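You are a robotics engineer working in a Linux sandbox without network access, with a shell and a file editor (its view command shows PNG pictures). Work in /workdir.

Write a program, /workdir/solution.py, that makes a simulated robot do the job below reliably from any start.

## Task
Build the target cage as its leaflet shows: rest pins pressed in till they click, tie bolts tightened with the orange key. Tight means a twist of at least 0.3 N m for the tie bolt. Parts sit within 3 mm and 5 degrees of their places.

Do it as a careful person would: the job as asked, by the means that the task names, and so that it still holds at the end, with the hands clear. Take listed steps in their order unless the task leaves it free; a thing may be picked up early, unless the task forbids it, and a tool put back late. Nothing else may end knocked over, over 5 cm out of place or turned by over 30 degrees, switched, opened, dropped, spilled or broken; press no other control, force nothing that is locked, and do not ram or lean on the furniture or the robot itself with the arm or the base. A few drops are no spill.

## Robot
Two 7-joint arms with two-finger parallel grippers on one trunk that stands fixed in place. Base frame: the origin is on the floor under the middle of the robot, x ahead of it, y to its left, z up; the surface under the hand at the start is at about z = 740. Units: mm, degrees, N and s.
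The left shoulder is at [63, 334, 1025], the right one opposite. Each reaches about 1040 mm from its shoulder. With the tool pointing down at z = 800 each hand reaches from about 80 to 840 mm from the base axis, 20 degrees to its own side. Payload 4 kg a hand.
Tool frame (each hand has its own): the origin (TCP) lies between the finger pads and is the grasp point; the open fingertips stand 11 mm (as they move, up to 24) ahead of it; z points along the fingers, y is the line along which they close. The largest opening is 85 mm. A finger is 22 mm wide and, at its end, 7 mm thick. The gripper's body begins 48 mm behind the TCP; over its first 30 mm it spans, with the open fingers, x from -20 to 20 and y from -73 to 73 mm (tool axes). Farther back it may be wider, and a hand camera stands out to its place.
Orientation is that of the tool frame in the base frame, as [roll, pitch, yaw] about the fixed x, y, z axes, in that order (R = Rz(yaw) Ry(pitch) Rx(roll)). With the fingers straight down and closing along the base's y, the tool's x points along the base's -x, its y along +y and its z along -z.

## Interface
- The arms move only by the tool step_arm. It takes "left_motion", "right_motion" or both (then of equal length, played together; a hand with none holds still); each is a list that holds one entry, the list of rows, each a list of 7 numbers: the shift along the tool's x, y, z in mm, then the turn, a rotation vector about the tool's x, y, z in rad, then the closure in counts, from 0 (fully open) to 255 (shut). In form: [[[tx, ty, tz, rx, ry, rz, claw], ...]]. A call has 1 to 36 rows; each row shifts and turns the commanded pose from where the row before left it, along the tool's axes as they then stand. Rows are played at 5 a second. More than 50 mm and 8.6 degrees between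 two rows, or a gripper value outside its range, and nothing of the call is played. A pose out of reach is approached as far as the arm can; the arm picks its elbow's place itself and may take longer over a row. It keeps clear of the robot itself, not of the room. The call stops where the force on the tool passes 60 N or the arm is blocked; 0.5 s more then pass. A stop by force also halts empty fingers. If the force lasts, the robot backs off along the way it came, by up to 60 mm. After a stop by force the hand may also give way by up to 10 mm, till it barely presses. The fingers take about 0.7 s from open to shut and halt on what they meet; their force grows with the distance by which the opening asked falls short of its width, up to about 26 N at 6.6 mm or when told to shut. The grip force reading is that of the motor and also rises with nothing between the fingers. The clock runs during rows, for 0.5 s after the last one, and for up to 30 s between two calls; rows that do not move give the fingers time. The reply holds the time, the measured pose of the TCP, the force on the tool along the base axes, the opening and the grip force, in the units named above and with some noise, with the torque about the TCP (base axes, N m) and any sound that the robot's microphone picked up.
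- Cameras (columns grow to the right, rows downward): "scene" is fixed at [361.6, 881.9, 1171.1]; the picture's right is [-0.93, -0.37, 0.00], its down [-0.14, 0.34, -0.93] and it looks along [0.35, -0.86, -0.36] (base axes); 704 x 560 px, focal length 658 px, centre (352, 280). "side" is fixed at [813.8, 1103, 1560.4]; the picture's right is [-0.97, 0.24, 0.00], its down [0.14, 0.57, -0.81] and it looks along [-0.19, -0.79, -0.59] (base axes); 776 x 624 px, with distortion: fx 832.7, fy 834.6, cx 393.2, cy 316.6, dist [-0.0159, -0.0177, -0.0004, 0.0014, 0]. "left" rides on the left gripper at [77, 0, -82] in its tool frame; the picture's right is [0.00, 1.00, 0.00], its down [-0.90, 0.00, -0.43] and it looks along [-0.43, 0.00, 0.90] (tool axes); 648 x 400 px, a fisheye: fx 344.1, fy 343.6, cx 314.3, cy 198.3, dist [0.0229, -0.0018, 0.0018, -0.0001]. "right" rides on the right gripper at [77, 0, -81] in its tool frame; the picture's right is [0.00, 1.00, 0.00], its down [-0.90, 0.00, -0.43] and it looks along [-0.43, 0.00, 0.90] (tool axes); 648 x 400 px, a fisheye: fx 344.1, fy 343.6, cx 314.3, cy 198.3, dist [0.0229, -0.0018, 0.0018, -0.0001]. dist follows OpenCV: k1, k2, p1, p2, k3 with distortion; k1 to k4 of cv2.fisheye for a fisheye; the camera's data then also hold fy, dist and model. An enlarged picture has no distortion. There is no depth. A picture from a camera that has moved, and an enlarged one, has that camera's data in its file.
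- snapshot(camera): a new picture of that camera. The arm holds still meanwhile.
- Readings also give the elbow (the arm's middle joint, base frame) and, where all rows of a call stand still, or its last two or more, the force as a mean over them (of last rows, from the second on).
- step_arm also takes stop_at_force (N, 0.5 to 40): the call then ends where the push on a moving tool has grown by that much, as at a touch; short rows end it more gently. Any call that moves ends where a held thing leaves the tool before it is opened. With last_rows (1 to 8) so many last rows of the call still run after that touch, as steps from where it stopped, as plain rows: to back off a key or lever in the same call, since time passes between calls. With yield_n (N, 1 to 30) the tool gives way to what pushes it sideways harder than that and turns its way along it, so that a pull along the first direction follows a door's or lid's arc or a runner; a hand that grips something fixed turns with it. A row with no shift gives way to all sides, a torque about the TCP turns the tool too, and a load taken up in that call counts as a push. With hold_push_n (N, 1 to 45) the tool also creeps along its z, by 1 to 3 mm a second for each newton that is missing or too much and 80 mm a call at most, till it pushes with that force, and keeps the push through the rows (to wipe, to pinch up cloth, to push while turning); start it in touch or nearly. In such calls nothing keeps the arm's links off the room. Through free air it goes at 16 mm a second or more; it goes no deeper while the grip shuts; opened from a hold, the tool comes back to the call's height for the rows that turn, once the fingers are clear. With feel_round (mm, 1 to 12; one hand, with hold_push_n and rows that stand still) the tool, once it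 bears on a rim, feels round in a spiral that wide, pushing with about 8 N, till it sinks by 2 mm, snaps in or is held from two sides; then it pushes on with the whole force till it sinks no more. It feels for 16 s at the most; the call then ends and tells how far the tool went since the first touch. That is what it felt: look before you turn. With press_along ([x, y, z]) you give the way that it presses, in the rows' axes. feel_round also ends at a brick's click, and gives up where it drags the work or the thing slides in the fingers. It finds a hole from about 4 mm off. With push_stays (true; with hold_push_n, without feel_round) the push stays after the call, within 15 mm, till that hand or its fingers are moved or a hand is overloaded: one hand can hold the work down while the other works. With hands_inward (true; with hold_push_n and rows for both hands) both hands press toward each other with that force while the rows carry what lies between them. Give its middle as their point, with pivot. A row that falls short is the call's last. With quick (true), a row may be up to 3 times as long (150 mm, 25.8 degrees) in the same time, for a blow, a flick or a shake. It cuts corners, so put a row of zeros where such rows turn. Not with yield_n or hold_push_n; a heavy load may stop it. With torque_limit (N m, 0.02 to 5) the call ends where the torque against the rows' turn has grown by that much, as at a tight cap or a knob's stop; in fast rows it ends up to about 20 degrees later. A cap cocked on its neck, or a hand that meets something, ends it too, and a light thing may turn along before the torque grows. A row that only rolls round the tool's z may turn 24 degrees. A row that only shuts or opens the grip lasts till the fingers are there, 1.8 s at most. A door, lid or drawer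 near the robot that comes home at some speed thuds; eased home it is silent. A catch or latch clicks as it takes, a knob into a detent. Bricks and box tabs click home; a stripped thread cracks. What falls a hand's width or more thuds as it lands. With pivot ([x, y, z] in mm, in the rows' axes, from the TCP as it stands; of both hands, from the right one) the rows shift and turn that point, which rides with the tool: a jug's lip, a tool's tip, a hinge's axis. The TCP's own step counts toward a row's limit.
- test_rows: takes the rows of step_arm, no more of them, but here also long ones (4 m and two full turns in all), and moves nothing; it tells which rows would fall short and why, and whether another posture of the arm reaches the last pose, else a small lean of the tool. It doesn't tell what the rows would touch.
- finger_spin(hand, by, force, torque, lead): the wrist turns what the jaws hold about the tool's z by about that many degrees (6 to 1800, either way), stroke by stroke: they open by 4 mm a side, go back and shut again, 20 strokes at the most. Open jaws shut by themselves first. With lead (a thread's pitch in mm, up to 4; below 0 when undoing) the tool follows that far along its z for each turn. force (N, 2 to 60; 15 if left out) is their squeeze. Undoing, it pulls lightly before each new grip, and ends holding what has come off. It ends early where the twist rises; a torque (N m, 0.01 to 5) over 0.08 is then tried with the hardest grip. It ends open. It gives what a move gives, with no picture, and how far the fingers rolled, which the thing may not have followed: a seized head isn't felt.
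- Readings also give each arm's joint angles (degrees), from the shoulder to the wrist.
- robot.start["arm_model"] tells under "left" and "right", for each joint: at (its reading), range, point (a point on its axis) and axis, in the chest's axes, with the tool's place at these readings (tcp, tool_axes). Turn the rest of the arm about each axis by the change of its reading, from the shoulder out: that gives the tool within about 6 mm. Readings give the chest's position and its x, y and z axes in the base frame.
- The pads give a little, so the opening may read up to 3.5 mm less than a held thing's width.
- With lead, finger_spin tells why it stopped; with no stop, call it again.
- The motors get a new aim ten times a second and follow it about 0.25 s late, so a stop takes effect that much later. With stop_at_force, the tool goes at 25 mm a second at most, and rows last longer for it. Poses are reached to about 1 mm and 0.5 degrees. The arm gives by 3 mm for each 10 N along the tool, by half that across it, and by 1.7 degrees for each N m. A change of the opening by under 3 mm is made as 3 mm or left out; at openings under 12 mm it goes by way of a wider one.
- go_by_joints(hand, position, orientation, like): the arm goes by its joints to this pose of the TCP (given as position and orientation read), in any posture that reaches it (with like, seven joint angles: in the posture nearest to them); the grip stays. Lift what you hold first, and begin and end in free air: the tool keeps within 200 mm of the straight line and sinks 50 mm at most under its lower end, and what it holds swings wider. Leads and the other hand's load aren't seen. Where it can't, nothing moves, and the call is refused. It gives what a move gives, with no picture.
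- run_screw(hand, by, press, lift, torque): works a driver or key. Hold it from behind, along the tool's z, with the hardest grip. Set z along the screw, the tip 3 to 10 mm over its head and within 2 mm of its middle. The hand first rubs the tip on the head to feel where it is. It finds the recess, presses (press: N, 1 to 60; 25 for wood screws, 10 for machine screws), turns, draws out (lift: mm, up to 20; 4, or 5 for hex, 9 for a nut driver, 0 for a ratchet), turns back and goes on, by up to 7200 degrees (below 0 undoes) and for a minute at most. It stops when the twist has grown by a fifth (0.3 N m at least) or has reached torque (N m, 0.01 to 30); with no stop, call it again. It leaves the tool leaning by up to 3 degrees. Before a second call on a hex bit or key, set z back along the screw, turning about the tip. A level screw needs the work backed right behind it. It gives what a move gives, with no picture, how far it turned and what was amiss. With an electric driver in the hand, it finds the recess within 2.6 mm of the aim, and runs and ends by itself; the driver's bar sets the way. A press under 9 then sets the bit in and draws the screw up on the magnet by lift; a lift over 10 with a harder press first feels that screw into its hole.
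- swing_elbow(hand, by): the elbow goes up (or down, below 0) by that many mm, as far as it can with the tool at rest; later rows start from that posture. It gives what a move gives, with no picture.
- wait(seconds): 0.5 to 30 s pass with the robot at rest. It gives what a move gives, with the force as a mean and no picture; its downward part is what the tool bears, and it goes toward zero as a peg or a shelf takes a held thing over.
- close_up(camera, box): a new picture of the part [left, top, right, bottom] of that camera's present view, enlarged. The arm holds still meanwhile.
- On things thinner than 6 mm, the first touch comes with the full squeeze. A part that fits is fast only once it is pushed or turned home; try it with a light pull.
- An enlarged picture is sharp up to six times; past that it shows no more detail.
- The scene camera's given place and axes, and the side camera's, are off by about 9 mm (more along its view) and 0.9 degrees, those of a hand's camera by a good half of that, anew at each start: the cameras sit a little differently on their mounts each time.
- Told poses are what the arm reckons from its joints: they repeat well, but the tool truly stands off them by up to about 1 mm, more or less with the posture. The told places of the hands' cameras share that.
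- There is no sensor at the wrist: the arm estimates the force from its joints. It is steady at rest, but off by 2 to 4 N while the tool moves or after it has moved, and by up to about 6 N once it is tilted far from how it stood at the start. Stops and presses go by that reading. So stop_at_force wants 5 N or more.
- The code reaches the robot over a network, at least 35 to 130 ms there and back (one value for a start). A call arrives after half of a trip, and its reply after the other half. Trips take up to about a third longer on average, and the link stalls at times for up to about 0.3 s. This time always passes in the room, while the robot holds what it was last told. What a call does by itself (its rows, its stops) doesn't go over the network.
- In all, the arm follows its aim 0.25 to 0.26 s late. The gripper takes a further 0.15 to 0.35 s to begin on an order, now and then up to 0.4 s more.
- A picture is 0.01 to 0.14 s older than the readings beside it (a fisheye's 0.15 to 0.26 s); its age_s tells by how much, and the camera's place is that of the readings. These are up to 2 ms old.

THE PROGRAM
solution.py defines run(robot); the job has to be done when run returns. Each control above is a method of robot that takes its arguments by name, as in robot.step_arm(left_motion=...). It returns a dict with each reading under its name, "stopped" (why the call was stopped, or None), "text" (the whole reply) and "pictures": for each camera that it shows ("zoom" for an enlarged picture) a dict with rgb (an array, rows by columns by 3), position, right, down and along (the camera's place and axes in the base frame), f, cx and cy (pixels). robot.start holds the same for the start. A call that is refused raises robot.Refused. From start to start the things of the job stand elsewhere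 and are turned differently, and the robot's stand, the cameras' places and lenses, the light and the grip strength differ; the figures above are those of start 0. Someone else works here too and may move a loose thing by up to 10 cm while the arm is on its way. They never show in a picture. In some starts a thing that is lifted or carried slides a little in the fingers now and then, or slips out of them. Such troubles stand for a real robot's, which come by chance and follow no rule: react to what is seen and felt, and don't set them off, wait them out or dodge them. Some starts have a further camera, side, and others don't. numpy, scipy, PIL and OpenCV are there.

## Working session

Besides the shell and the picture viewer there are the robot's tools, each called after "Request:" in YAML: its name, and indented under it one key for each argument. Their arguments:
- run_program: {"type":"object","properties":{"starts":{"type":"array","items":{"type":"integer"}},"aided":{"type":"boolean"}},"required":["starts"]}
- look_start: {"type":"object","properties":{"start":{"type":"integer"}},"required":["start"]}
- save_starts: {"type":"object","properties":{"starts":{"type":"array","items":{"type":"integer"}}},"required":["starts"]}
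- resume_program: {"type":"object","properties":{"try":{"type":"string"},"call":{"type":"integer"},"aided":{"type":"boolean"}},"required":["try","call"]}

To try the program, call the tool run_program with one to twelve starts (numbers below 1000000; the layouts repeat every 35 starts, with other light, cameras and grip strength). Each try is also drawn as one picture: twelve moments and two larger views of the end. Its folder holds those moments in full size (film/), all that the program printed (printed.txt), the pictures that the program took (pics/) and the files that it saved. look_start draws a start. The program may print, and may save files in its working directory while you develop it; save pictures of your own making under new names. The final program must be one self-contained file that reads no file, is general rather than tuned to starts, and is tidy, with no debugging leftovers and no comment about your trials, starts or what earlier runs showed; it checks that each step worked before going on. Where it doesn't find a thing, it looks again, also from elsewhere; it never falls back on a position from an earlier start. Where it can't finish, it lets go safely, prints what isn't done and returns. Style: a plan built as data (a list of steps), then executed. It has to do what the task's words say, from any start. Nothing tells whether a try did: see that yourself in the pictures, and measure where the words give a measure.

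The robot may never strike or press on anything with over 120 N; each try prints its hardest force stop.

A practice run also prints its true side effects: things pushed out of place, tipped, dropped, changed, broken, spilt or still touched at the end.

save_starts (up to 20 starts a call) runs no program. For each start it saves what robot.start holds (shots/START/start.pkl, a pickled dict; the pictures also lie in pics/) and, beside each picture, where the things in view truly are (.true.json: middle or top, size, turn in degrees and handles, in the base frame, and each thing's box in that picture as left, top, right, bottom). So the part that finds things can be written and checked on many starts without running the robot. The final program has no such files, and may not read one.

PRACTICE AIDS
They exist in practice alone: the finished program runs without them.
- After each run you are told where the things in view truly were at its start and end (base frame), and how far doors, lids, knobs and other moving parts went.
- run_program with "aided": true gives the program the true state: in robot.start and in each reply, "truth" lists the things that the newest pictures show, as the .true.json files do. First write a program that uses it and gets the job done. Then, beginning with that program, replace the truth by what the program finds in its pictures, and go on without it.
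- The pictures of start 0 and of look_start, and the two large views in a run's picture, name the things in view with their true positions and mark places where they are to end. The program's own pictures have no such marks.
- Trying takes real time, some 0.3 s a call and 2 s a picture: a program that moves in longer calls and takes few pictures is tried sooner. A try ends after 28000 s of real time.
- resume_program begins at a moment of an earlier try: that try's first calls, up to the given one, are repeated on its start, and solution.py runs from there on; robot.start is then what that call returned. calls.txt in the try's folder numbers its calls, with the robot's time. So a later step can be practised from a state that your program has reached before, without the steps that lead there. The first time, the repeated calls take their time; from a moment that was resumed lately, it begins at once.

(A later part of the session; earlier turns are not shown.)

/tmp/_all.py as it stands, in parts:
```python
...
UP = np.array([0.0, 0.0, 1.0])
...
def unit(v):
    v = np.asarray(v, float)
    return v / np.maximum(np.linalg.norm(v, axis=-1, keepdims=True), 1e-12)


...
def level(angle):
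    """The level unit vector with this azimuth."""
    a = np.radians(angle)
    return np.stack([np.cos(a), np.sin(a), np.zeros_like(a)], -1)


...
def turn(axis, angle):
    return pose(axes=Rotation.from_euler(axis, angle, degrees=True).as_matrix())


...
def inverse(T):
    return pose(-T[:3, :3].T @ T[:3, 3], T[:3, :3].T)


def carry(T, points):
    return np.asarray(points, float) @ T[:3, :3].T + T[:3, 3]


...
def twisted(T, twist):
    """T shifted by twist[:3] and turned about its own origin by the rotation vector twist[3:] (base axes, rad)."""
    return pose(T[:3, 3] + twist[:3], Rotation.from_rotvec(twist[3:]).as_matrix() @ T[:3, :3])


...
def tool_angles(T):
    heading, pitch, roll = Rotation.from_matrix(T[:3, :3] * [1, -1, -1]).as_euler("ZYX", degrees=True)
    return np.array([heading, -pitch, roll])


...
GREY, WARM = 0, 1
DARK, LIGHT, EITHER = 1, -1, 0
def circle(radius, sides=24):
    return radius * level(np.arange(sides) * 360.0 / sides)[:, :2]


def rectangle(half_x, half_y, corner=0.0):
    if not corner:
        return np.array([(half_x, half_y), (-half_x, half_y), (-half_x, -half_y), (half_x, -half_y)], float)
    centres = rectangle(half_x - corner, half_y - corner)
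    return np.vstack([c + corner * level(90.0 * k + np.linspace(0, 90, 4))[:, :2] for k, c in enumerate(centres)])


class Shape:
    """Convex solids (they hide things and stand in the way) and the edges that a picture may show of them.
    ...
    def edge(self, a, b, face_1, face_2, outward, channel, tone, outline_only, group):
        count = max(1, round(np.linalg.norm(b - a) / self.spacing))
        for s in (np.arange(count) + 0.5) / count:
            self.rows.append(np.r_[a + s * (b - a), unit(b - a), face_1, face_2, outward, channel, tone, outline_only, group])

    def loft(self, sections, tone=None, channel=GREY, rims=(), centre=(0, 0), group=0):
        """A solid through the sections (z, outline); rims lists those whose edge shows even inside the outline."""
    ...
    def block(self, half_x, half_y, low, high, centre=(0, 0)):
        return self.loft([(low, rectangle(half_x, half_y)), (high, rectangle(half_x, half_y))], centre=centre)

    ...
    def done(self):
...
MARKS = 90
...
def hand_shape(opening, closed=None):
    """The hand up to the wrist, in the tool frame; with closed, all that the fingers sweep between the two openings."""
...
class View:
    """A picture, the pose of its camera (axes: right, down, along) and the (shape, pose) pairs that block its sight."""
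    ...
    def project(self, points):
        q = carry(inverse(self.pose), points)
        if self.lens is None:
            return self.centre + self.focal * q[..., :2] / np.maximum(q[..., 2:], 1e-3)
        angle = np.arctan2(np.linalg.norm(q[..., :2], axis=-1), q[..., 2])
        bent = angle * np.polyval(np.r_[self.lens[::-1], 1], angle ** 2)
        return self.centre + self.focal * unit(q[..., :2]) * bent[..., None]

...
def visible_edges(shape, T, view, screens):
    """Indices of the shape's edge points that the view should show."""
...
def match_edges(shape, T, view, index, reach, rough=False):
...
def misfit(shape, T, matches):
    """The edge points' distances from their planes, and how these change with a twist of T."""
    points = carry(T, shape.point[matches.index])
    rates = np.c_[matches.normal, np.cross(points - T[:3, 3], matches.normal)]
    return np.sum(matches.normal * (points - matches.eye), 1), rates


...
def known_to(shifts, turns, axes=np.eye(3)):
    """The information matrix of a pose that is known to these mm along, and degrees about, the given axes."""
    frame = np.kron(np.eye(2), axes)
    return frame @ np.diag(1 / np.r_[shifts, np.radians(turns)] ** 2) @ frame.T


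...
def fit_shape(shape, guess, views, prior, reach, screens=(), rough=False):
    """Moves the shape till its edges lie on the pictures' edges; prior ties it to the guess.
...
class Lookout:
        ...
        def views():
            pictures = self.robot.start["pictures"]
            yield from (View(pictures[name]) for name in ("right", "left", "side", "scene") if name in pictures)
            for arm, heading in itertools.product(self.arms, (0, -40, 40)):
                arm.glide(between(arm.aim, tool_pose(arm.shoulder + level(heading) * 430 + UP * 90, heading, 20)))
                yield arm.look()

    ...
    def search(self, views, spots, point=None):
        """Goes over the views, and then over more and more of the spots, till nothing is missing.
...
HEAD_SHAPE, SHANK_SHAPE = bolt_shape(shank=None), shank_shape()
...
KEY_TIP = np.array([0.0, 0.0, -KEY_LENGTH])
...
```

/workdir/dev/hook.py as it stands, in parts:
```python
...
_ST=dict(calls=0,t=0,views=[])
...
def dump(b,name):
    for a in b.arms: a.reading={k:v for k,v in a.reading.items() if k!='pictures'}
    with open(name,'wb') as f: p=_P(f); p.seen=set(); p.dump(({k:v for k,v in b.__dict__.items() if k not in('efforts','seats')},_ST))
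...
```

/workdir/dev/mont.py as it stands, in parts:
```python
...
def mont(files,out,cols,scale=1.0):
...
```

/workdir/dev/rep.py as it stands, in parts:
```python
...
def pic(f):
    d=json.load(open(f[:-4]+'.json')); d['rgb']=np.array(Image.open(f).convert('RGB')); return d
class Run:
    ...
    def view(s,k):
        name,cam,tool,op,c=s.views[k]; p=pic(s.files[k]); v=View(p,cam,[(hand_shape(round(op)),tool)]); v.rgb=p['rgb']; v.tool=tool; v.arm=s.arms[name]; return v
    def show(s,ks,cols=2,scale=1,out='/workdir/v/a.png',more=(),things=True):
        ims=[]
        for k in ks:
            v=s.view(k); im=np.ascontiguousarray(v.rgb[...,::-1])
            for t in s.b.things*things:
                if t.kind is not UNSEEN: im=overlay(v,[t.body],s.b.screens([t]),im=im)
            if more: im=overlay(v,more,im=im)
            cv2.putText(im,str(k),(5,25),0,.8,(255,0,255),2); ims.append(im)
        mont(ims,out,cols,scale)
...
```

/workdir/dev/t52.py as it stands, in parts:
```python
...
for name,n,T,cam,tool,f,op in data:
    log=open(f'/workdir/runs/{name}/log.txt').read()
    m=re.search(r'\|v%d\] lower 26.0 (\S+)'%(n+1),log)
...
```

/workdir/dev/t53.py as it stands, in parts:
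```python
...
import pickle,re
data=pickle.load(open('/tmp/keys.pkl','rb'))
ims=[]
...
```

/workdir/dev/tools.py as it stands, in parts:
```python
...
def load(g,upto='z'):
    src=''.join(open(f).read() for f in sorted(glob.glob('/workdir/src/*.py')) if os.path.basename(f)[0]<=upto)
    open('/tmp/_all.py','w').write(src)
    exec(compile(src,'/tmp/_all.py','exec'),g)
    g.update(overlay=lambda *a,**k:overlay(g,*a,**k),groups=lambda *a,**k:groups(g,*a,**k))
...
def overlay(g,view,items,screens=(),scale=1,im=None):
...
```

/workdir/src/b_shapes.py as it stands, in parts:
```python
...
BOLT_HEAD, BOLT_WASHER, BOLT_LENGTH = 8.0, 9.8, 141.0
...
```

View /workdir/v/b.png

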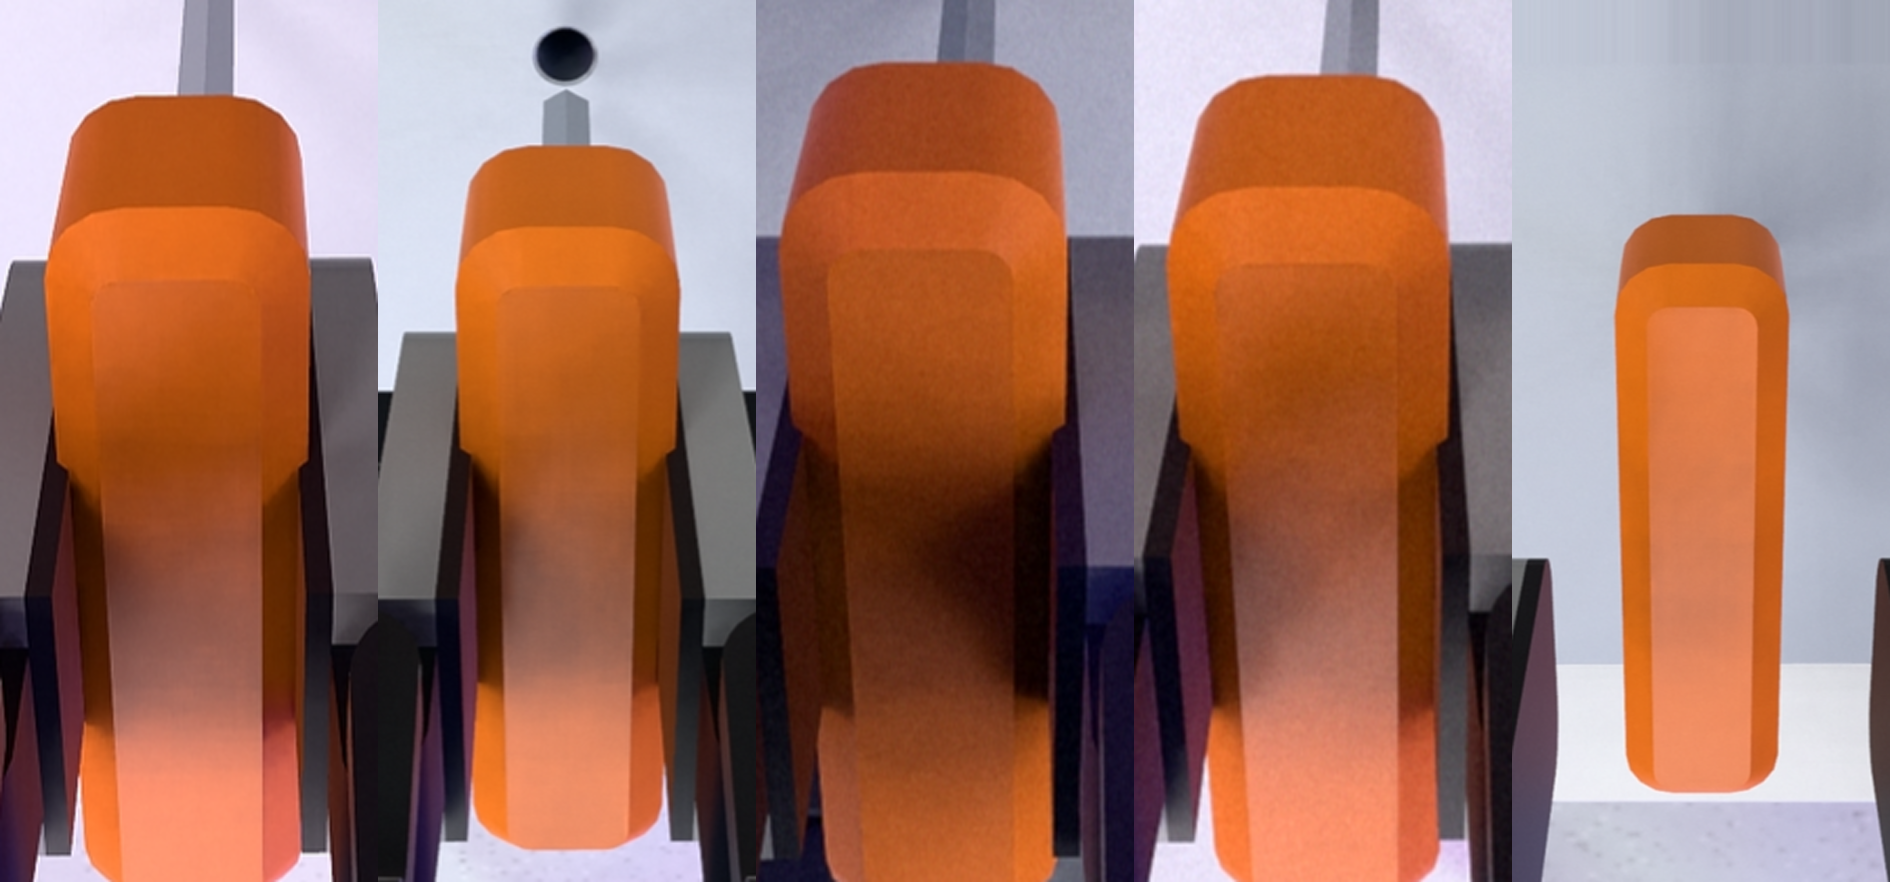

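```bash
cd /workdir/dev; cat > t54.py <<'E'
from rep import *
import pickle,re
from scipy.optimize import least_squares
data=pickle.load(open('/tmp/keys.pkl','rb'))
def model(p,sp=(1.5,)):
    hx,hy,zl,zu,zt,ins,rad=p
    wide, narrow = rectangle(hx, hy, rad), rectangle(hx-ins, hy-ins, rad-ins)
    s=Shape(100.)
    s.loft([(zl-3, narrow), (zl, wide), (zu, wide), (zt, narrow)], LIGHT, WARM, group=10)
    s.loft([(-85.5, circle(3.46,6)), (-79, circle(3.46,6))], DARK,group=30)
    for k,(x,z) in enumerate([(hx,zu),(hx-ins,zt)]):
        for y in (-1.5,0,1.5): s.edge(np.array([x,y-.5,z]),np.array([x,y+.5,z]),UP,UP,unit([1,0,-1]),GREY,EITHER,False,40+k)
    for x in (22,18,14,-18,-22):
        for sg in (1,-1):
            s.edge(np.array([x-.5,sg*(hy-ins),zt]),np.array([x+.5,sg*(hy-ins),zt]),UP,UP,np.array([0,sg,0.]),GREY,EITHER,False,42)
            s.edge(np.array([x-.5,sg*hy,zu]),np.array([x+.5,sg*hy,zu]),UP,UP,np.array([0,sg,0.]),WARM,LIGHT,False,43)
    return s.done()
items=[];last=None
for name,n,T,cam,tool,f,op in data:
    log=open(f'/workdir/runs/{name}/log.txt').read()
    m=re.search(r'\|v%d\] lower 26.0 (2\S+)'%(n+1),log)
    if not m: continue
    if name!=last: c=0
    last=name; c+=1
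    if c not in (2,3): continue
    v=View(pic(f),cam,[]); tip0=carry(inverse(tool)@T,KEY_TIP); zt=tip0[2]+float(m.group(1))-26
    if (inverse(tool)@T)[0,0]<0: T=T@turn('z',180)
    items.append([name,v,tool,T,zt])
p=np.array([29.8,7.85,-7.2,7.2,10.5,2.75,5.]); BIAS=float(sys.argv[1])
for it in items:
    name,v,tool,T,zt=it; sh=model(p); ax=tool[:3,:3]
    S=Shape(0.4).loft([(-85.5, circle(3.46,6)), (-60, circle(3.46,6))], DARK,group=MARKS-1).block(29.8,7.85,-10.5,10.5).done()
    it[3]=max([fit_shape(S,twisted(T,np.r_[0,0,0,np.radians(s)*ax[:,1]]),[v],known_to((.05,)*3,(1,1,.1),ax),1.0) for s in np.arange(-5,5.1,.7)],key=lambda f:f.merit).pose
for reach in (1.5,1.2,.8,.6,.5):
    sh=model(p); ms=[match_edges(sh,T,v,visible_edges(sh,T,v,[]),reach) for _,v,_,T,_ in items]
    def res(x):
        sh=model(x[:7]); out=[(x[:7]-p)*.01]
        for k,(it,m) in enumerate(zip(items,ms)):
            T=twisted(it[3],x[7+6*k:13+6*k]*(1,1,1,.01,.01,.01)); out.append(misfit(sh,T,m)[0][m.found]/.1)
            loc=inverse(it[2])@T
            out.append([(carry(loc,KEY_TIP)[2]-it[4]+BIAS)/.5,loc[1,0]/.01,loc[1,2]/.01])
        return np.concatenate(out)
    r=least_squares(res,np.r_[p,np.zeros(6*len(items))],loss='soft_l1',max_nfev=8)
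    p=r.x[:7]
    for k,it in enumerate(items): it[3]=twisted(it[3],r.x[7+6*k:13+6*k]*(1,1,1,.01,.01,.01))
    print(reach,p,np.median(abs(r.fun))*.1)
for name,v,tool,T,zt in items: print(name,carry(inverse(tool)@T,KEY_TIP),'touch',round(zt,2),(inverse(tool)@T)[:3,3])
E
python3 t54.py 0.5
```

```text
1.5 [29.61  7.94 -6.89  7.05  9.79  2.94  4.95] 0.048548137970362504
1.2 [29.61  7.99 -6.54  7.53 10.59  3.    4.85] 0.02610346040981426
0.8 [29.87  8.03 -6.67  7.38 10.43  3.02  4.91] 0.024339300846904444
0.6 [29.94  8.04 -6.75  7.27 10.32  3.02  4.93] 0.023762993430997484
0.5 [30.01  8.04 -6.82  7.19 10.23  3.02  4.94] 0.022882194563460523
024_start4 [-0.46  0.75 90.91] touch 91.32 [0.08 0.8  5.41]
024_start4 [-0.44  0.69 90.89] touch 90.86 [0.09 0.8  5.4 ]
024_start8 [-1.07  0.37 97.  ] touch 97.4 [-0.69  0.24 11.5 ]
024_start8 [-1.08  0.37 97.01] touch 97.07 [-0.71  0.25 11.51]
024_start13 [-2.13  0.21 97.  ] touch 97.58 [ 0.6   0.09 11.54]
024_start13 [-2.14  0.19 97.02] touch 97.55 [ 0.58  0.07 11.57]
024_start14 [-0.57 -0.11 91.6 ] touch 92.55 [-2.01  0.14  6.11]
024_start14 [-0.62  0.02 91.59] touch 92.85 [-2.02  0.13  6.1 ]
024_start19 [-4.75 -0.24 94.34] touch 95.02 [-1.46 -0.58  8.9 ]
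024_start19 [-4.72 -0.26 94.31] touch 94.67 [-1.45 -0.57  8.87]
024_start22 [-1.14 -0.1  95.88] touch 96.52 [-0.65 -0.19 10.38]
024_start22 [-1.15 -0.11 95.88] touch 96.34 [-0.66 -0.2  10.38]
024_start23 [-0.52 -0.12 95.85] touch 96.52 [ 0.24 -0.37 10.35]
024_start23 [-0.57 -0.46 95.82] touch 96.49 [ 0.24 -0.36 10.32]
024_start26 [ 2.27 -0.03 90.91] touch 91.41 [-1.37 -0.03  5.49]
024_start26 [ 2.26 -0.1  90.91] touch 91.29 [-1.37 -0.03  5.48]
```

```bash
cd /workdir; for s in 4 8 11 13 14 19 22 23 26; do echo == $s; awk '/STEP leaflet step 7/{f=1} /STEP tighten/{f=0} f' runs/024_start$s/log.txt | grep -a "tip\|lower\|TROUBLE\|grip\|load" | sed 's/^\[ *[0-9]*| *[0-9]*|/[/; s/, / /g; s/|c[0-9]*//' | awk '/ grip /{g=$3; next} / tip /{tp=$1" g"g" tip "$3" "$5" "$6" "$8" "$9" "$10" "$11" "$12; next} / load /{e=""; if(match($0,/err \[[^]]*\]/)) e=substr($0,RSTART,RLENGTH); if(tp=="") tp=$1" g"g" load "$5" "$7" "$8" "$9" "$10" "$11; printf "%s %s", tp, e; tp=""; next} /lower/{print " LOW",$5; next} {print ""; print substr($0,1,90)}' | head -13; done
```

```text
== 4
[t799|v158] g13.2 tip 0.83 0.0 0.0 [0.2 0.89 -0.47 -0.0 -0.0 err [0.6 -0.1 1.0] LOW 0.98
[t840|v163] g12.4 tip 0.69 0.81 0.91 [-1.86 0.17 2.24 0.11 0.34  LOW -1.66
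[t872|v168] g13.2 tip 0.78 0.9 0.91 [-0.28 0.6 0.19 0.12 0.25 err [1.0 0.1 -0.3] LOW 0.92
[t906|v173] g12.8 tip 0.84 0.99 0.82 [0.2 0.7 -0.08 0.06 -0.42 err [0.8 -0.6 2.1] LOW 1.43
== 8
[t693|v124] g11.5 tip 0.7 0.58 0.82 [-0.6 0.21 -0.03 -0.17 0.34 err [-0.6 -0.2 -0.0] LOW 0.41
[t723|v129] g12.7 tip 0.86 0.0 0.0 [-0.07 0.2 0.18 -0.0 -0.0  LOW 0.84
[t755|v134] g13.3 tip 0.77 0.93 1.0 [0.5 0.25 -0.35 0.1 0.18 err [0.1 -0.0 0.9] LOW 1.42
[t787|v139] g11.5 tip 0.66 0.9 0.05 [-0.62 0.24 1.32 -0.3 0.54 err [-0.1 -0.1 -1.5] LOW -0.58
== 11
[t920|v185] g11.5 tip 0.76 0.69 0.77 [1.3 0.28 0.38 0.47 -0.41 err [0.4 -2.1 1.0] LOW 0.8
[t953|v190] g11.5 tip 0.82 0.58 0.09 [-2.76 0.4 3.32 0.2 1.1 err [-1.0 -2.1 -4.2] LOW -2.42

[t980|v194] TROUBLE the tie bolt does not come away: stopped in row 6 (right hand): the he
[t1028|v200] g13.2 tip 0.88 0.9 0.5 [-3.52 0.41 3.63 -0.18 -3.26  LOW -4.17
[t1051|v202] g13.2 tip 0.87 0.84 0.17 [-0.91 0.12 0.21 -0.44 0.12  LOW -4.37
[t1073|v204] g13.2 tip 0.84 0.87 0.0 [-1.41 0.1 0.03 -0.69 1.45  LOW -4.24
[t1096|v206] g13.2 tip 0.86 0.91 0.0 [0.64 -0.05 0.15 -0.33 -0.56  LOW 113.81
[t1106|v208] g13.2 tip 0.88 0.51 0.71 [-1.5 -0.14 2.06 -0.43 -0.0  LOW -4.85
[t1129|v210] g13.2 tip 0.85 0.51 0.62 [0.48 -0.08 -0.56 -0.59 -0.84  LOW -6.49
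[t1152|v212] g13.2 tip 0.86 0.85 0.0 [-0.01 0.18 -0.65 -0.6 1.3  LOW -4.84
[t1174|v214] g13.2 tip 0.86 0.85 0.0 [-0.3 -0.12 0.2 -0.86 0.23  LOW 121.22
[t1184|v216] g13.2 tip 0.86 0.89 0.0 [0.81 0.08 -1.17 -0.72 -0.66  LOW 122.46
== 13
[t618|v112] g12.9 tip 0.86 0.88 0.86 [-0.76 -0.08 0.78 -0.48 0.12 err [-0.2 1.4 -0.5] LOW 0.46
[t647|v117] g13.3 tip 0.91 0.0 0.0 [-0.14 -0.17 -0.09 0.0 -0.0 err [0.2 1.1 0.6] LOW 0.62
[t677|v122] g13.3 tip 0.8 0.93 0.09 [-0.62 -0.09 1.43 0.24 0.55 err [-0.6 0.9 -1.5] LOW -0.7
[t712|v127] g12.9 tip 0.61 0.68 0.9 [0.78 -0.04 1.94 -0.1 -0.67  LOW -0.57
== 14
[t676|v126] g13.3 tip 0.93 0.59 0.82 [-1.01 0.29 1.03 -0.35 0.34 err [-0.8 0.0 -2.0] LOW -1.38
[t705|v131] g13.3 tip 0.86 0.62 0.91 [0.55 0.25 -0.16 0.03 0.12 err [-0.8 0.2 0.0] LOW 0.19
[t736|v136] g13.3 tip 0.8 0.81 0.59 [-0.42 0.19 0.16 -0.18 0.24 err [-0.7 0.2 -0.6] LOW -0.24
[t776|v141] g12.9 tip 0.85 0.84 0.27 [-3.3 0.2 3.52 -0.11 -1.23  LOW 113.65
[t785|v143] g12.9 tip 0.86 0.88 0.23 [-0.85 -0.05 1.18 -0.26 -1.27  LOW -2.53
== 19
[t559|v104] g13.3 tip 0.79 0.88 0.0 [-0.2 0.5 -0.05 -0.13 0.56 err [-0.2 -0.8 0.3] LOW 0.68
[t595|v109] g11.7 tip 0.79 0.73 0.77 [0.8 -0.46 0.4 0.03 -0.29  LOW 0.35
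[t627|v114] g12.5 tip 0.76 0.8 0.27 [0.55 -0.33 0.09 -0.56 -0.97 err [-0.7 1.3 0.9] LOW 118.94
[t635|v116] g12.5 tip 0.82 0.91 0.14 [0.4 -0.06 -0.44 -0.8 0.32 err [-0.3 1.9 2.1] LOW 1.06
[t666|v121] g11.7 tip 0.85 0.96 1.0 [-0.59 -0.62 0.38 -0.46 0.28 err [-0.2 1.0 -0.1] LOW -0.22
== 22
[t711|v126] g12.7 tip 0.81 0.73 0.95 [0.06 -0.27 0.6 0.62 -0.56 err [0.1 -0.3 -1.1] LOW 0.36
[t743|v131] g12.7 tip 0.79 0.75 0.45 [-0.82 -0.28 0.8 0.69 0.13 err [-0.3 -1.8 -1.9] LOW -0.78
[t774|v136] g11.5 tip 0.84 0.86 0.25 [-3.93 -0.06 3.62 0.12 1.13  LOW 114.3
[t785|v138] g11.5 tip 0.82 0.91 0.5 [-0.95 0.06 1.37 -0.41 -3.85  LOW -5.41
[t808|v140] g11.5 tip 0.83 0.87 0.36 [-0.43 0.01 -0.34 -0.02 -5.97  LOW -4.88
[t830|v142] g11.5 tip 0.85 0.83 0.41 [-0.75 0.11 0.68 -0.27 -5.93  LOW 112.47
[t841|v144] g11.5 tip 0.85 0.86 0.41 [0.33 -0.09 -0.56 -0.19 -6.19  LOW 112.94
[t851|v146] g11.5 tip 0.8 0.91 0.0 [-0.16 0.0 0.16 -0.56 -0.62  LOW 113.07
[t861|v148] g11.5 tip 0.8 0.85 0.36 [0.07 -0.03 -0.06 -0.08 -7.77  LOW 112.9
[t871|v150] g11.5 tip 0.86 0.85 0.36 [0.03 -0.01 -0.08 -0.07 -7.81  LOW 121.94
[t880|v152] g11.5 tip 0.67 0.58 0.67 [-1.44 -0.03 2.0 -0.29 -2.86  LOW 119.59
[t890|v154] g11.5 tip 0.72 0.83 0.27 [0.22 -0.05 -0.35 0.0 -8.08  LOW 110.97

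== 23
[t652|v118] g11.6 tip 0.91 0.6 0.91 [-1.02 -0.27 1.06 -0.32 0.01 err [-0.0 -0.6 -0.9] LOW 0.01
[t684|v123] g13.2 tip 0.91 0.9 0.91 [-1.8 -0.12 1.96 -0.08 0.39 err [0.2 -0.3 -1.9] LOW -1.55
[t717|v128] g13.2 tip 0.94 0.93 0.14 [0.69 -0.27 -0.58 0.04 0.58 err [0.3 -0.6 1.3] LOW 1.87
[t753|v133] g11.6 tip 0.9 1.0 1.0 [-0.37 -0.32 0.19 0.12 0.22  LOW 0.69
== 26
[t579|v107] g11.8 tip 0.86 0.9 0.23 [0.01 -0.02 -0.28 0.07 0.45  LOW 0.39
[t618|v112] g12.9 tip 0.88 0.0 0.0 [0.46 -0.04 -0.52 -0.0 -0.0 err [-0.1 1.0 0.1] LOW 0.96
[t655|v117] g12.9 tip 0.83 0.92 0.45 [-0.69 0.09 1.58 0.19 0.41 err [-0.7 -0.3 -1.8] LOW -0.99
[t686|v122] g12.9 tip 0.91 0.49 0.36 [0.51 0.1 -0.78 -0.78 11.69 err [-0.2 0.2 1.1] LOW 1.25
```

```bash
cd /workdir/dev; cat > t55.py <<'E'
from rep import *
from rep import _ST,_KINDS
import pickle,re
data=[]
for name in sys.argv[1:]:
    r=Run(name); log=open(f'/workdir/runs/{name}/log.txt').read()
    for n,k,nm,T in _ST['fits']:
        if k=='load' and nm=='tie bolt':
            m=re.search(r'\|v%d\] lower (\S+) (\S+)'%(n+1),log); t=re.search(r'\|v%d\] load tie bolt \S+ \S+ \[(.*?)\]'%n,log)
            v=r.view(n); tw=np.array(eval(t.group(1)))
            first=bool(re.search(r'\|v%d\] grip'%(n-1),log))
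            data.append((name,n,T,v.pose,v.tool,r.files[n],r.views[n][3],float(m.group(2)) if m else None,tw,first))
pickle.dump(data,open('/tmp/bolts.pkl','wb')); print(len(data))
E
python3 t55.py 024_start{4,8,11,13,14,19,22,23,26}
cat > t56.py <<'E'
from rep import *
import pickle
data=pickle.load(open('/tmp/bolts.pkl','rb'))
ims=[]; want=sys.argv[1].split(',')
for name,n,T,cam,tool,f,op,low,tw,first in data:
    if f'{name[9:]}:{n}' not in want: continue
    p=pic(f); v=View(p,cam,[(hand_shape(round(op)),tool)]); v.rgb=p['rgb']
    c=v.project(carry(T,(0,0,-8))); s=v.focal[0]/np.linalg.norm(T[:3,3]-v.eye); k=330/(34*s)
    for ov in (0,1):
        im=overlay(v,[(HEAD_SHAPE,T)]*ov,scale=k)
        im=cv2.getRectSubPix(im,(330,400),(float(c[0]*k),float(c[1]*k))); im=(255*(im/255.)**.7).astype(np.uint8); cv2.putText(im,name[9:]+':'+str(n)+' tilt %.0f'%tool_angles(tool)[1],(3,15),0,.6,(255,0,255),2); ims.append(im)
mont(ims,'/workdir/v/a.png',6,1)
E
python3 t56.py 11:200,14:141,22:136,11:190,4:163,23:123,8:134,13:117,23:128
```

```text
68
```

View /workdir/v/a.png

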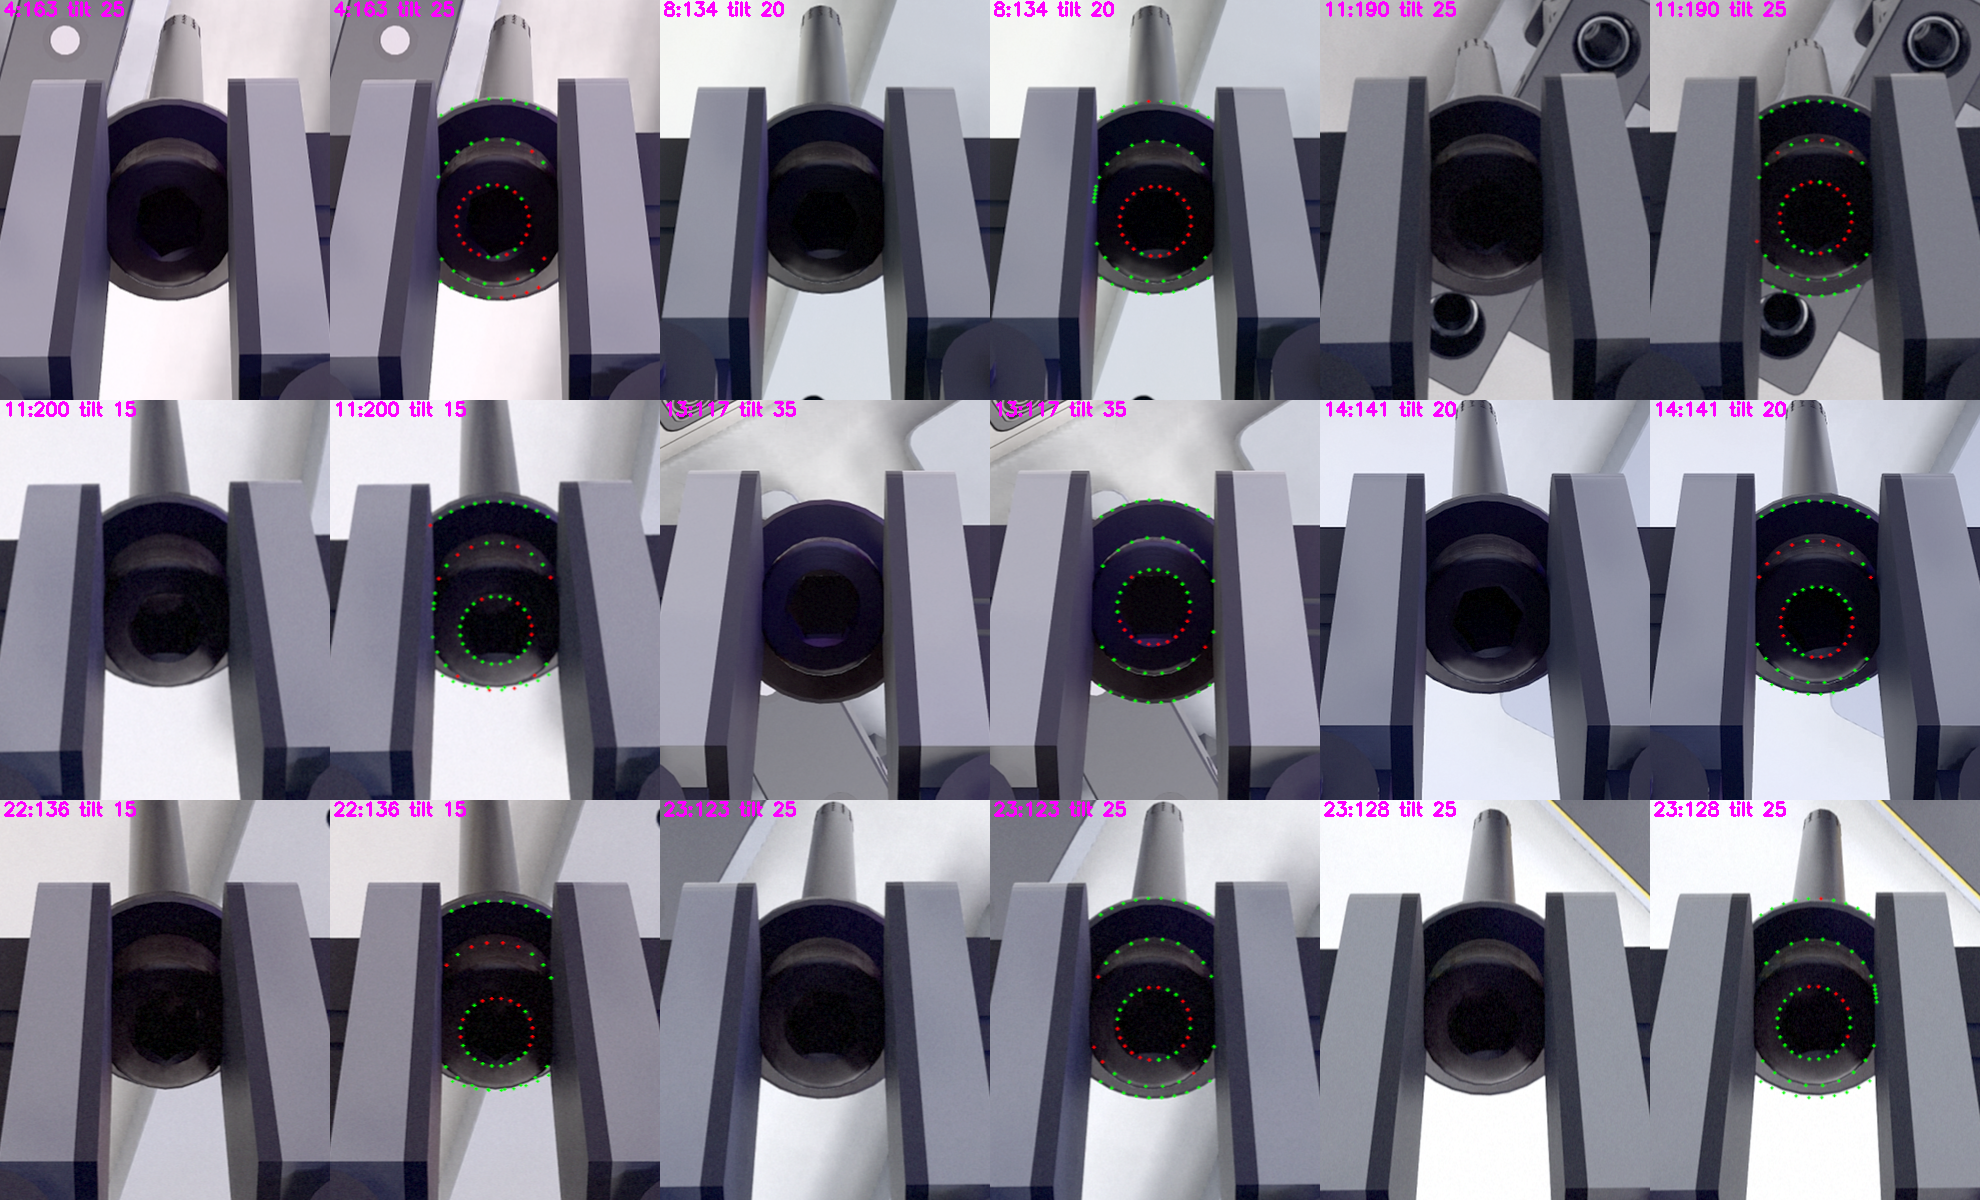

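```bash
cd /workdir/dev; cat > t57.py <<'E'
from rep import *
from rep import _ST,_KINDS
import re
for name in sys.argv[1:]:
    r=Run(name); log=open(f'/workdir/runs/{name}/log.txt').read(); tot=0
    for n,k,nm,T in _ST['fits']:
        if k=='load' and nm not in('tie bolt',):
            t=re.search(r'\|v%d\] load %s (\S+) \S+ \[(.*?)\](.*)'%(n,nm),log); tw=np.array(eval(t.group(2))); tool=r.views[n][2]; tot+=1
            m=re.search(r'\|v%d\] lower (\S+) (\S+)'%(n+1),log)
            if np.linalg.norm(tw[:3])>2.2 or abs(tw[4])>3:
                e=re.search(r'err (\[.*?\])',t.group(3))
                w=tool[:3,:3]@tw[:3]; h=level(tool_angles(tool)[0])
                print(name[9:],n,nm,t.group(1),'tilt %.0f'%tool_angles(tool)[1],'tool',tw[[0,2]],'ahead %.1f up %.1f'%(w@h,w[2]),'swing %.1f'%tw[4],'low',m and m.group(2),e and e.group(1))
E
python3 t57.py 024_start{4,8,10,11,13,14,19,21,22,23,26}
```

```text
8 57 post 0.87 tilt 15 tool [-1.24  2.52] ahead -0.5 up -2.8 swing 1.1 low 0.68 [0.7, -0.1, -0.3]
8 156 key 0.82 tilt -0 tool [-0.07  3.  ] ahead -0.1 up -3.0 swing 0.3 low None None
8 164 key 0.88 tilt -0 tool [-0.51  3.53] ahead -0.5 up -3.5 swing -0.7 low None None
13 140 key 0.8 tilt 0 tool [-0.16  3.4 ] ahead -0.1 up -3.4 swing -0.5 low None None
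14 179 key 0.8 tilt 0 tool [-0.52  0.31] ahead -0.5 up -0.3 swing 4.1 low None None
19 148 key 0.84 tilt 0 tool [-1.31  3.16] ahead -1.3 up -3.2 swing 0.2 low None None
22 210 key 0.79 tilt 0 tool [0.52 4.5 ] ahead 0.5 up -4.5 swing 0.5 low None None
23 152 key 0.82 tilt 0 tool [0.58 4.27] ahead 0.6 up -4.3 swing -0.1 low None None
26 146 key 0.82 tilt -0 tool [-0.2  -0.72] ahead -0.2 up 0.7 swing 4.1 low None None
```

```bash
cd /workdir/dev; grep -n "^SHANK\|^BOLT_" ../src/b_shapes.py; cat > t58.py <<'E'
from rep import *
import pickle
data=pickle.load(open('/tmp/bolts.pkl','rb'))
ims=[]
for name,n,T,cam,tool,f,op,low,tw,first in data:
    if not first: continue
    T0=tool@twisted(inverse(tool)@T,-tw*(1,1,1,1/57.3,1/57.3,1/57.3))
    p=pic(f); v=View(p,cam,[(hand_shape(round(op)),tool)]); v.rgb=p['rgb']
    tip=carry(T0,(0,0,-BOLT_LENGTH)); c=v.project(tip); s=v.focal[0]/np.linalg.norm(tip-v.eye); k=190/(20*s)
    im=overlay(v,[(SHANK_SHAPE,T0)],scale=k)
    im=cv2.getRectSubPix(im,(190,230),(float(c[0]*k),float(c[1]*k+20))); cv2.putText(im,name[9:]+':'+str(n)+' t%.0f L%s'%(tool_angles(tool)[1],low),(3,15),0,.5,(255,0,255),1); ims.append(im)
mont(ims,'/workdir/v/a.png',9,1)
E
python3 t58.py
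```

```text
114:BOLT_HEAD, BOLT_WASHER, BOLT_LENGTH = 8.0, 9.8, 141.0
115:SHANK = [(-BOLT_LENGTH, 3.2), (0.8 - BOLT_LENGTH, 3.85), (-BOLT_WASHER, 3.85)]
```

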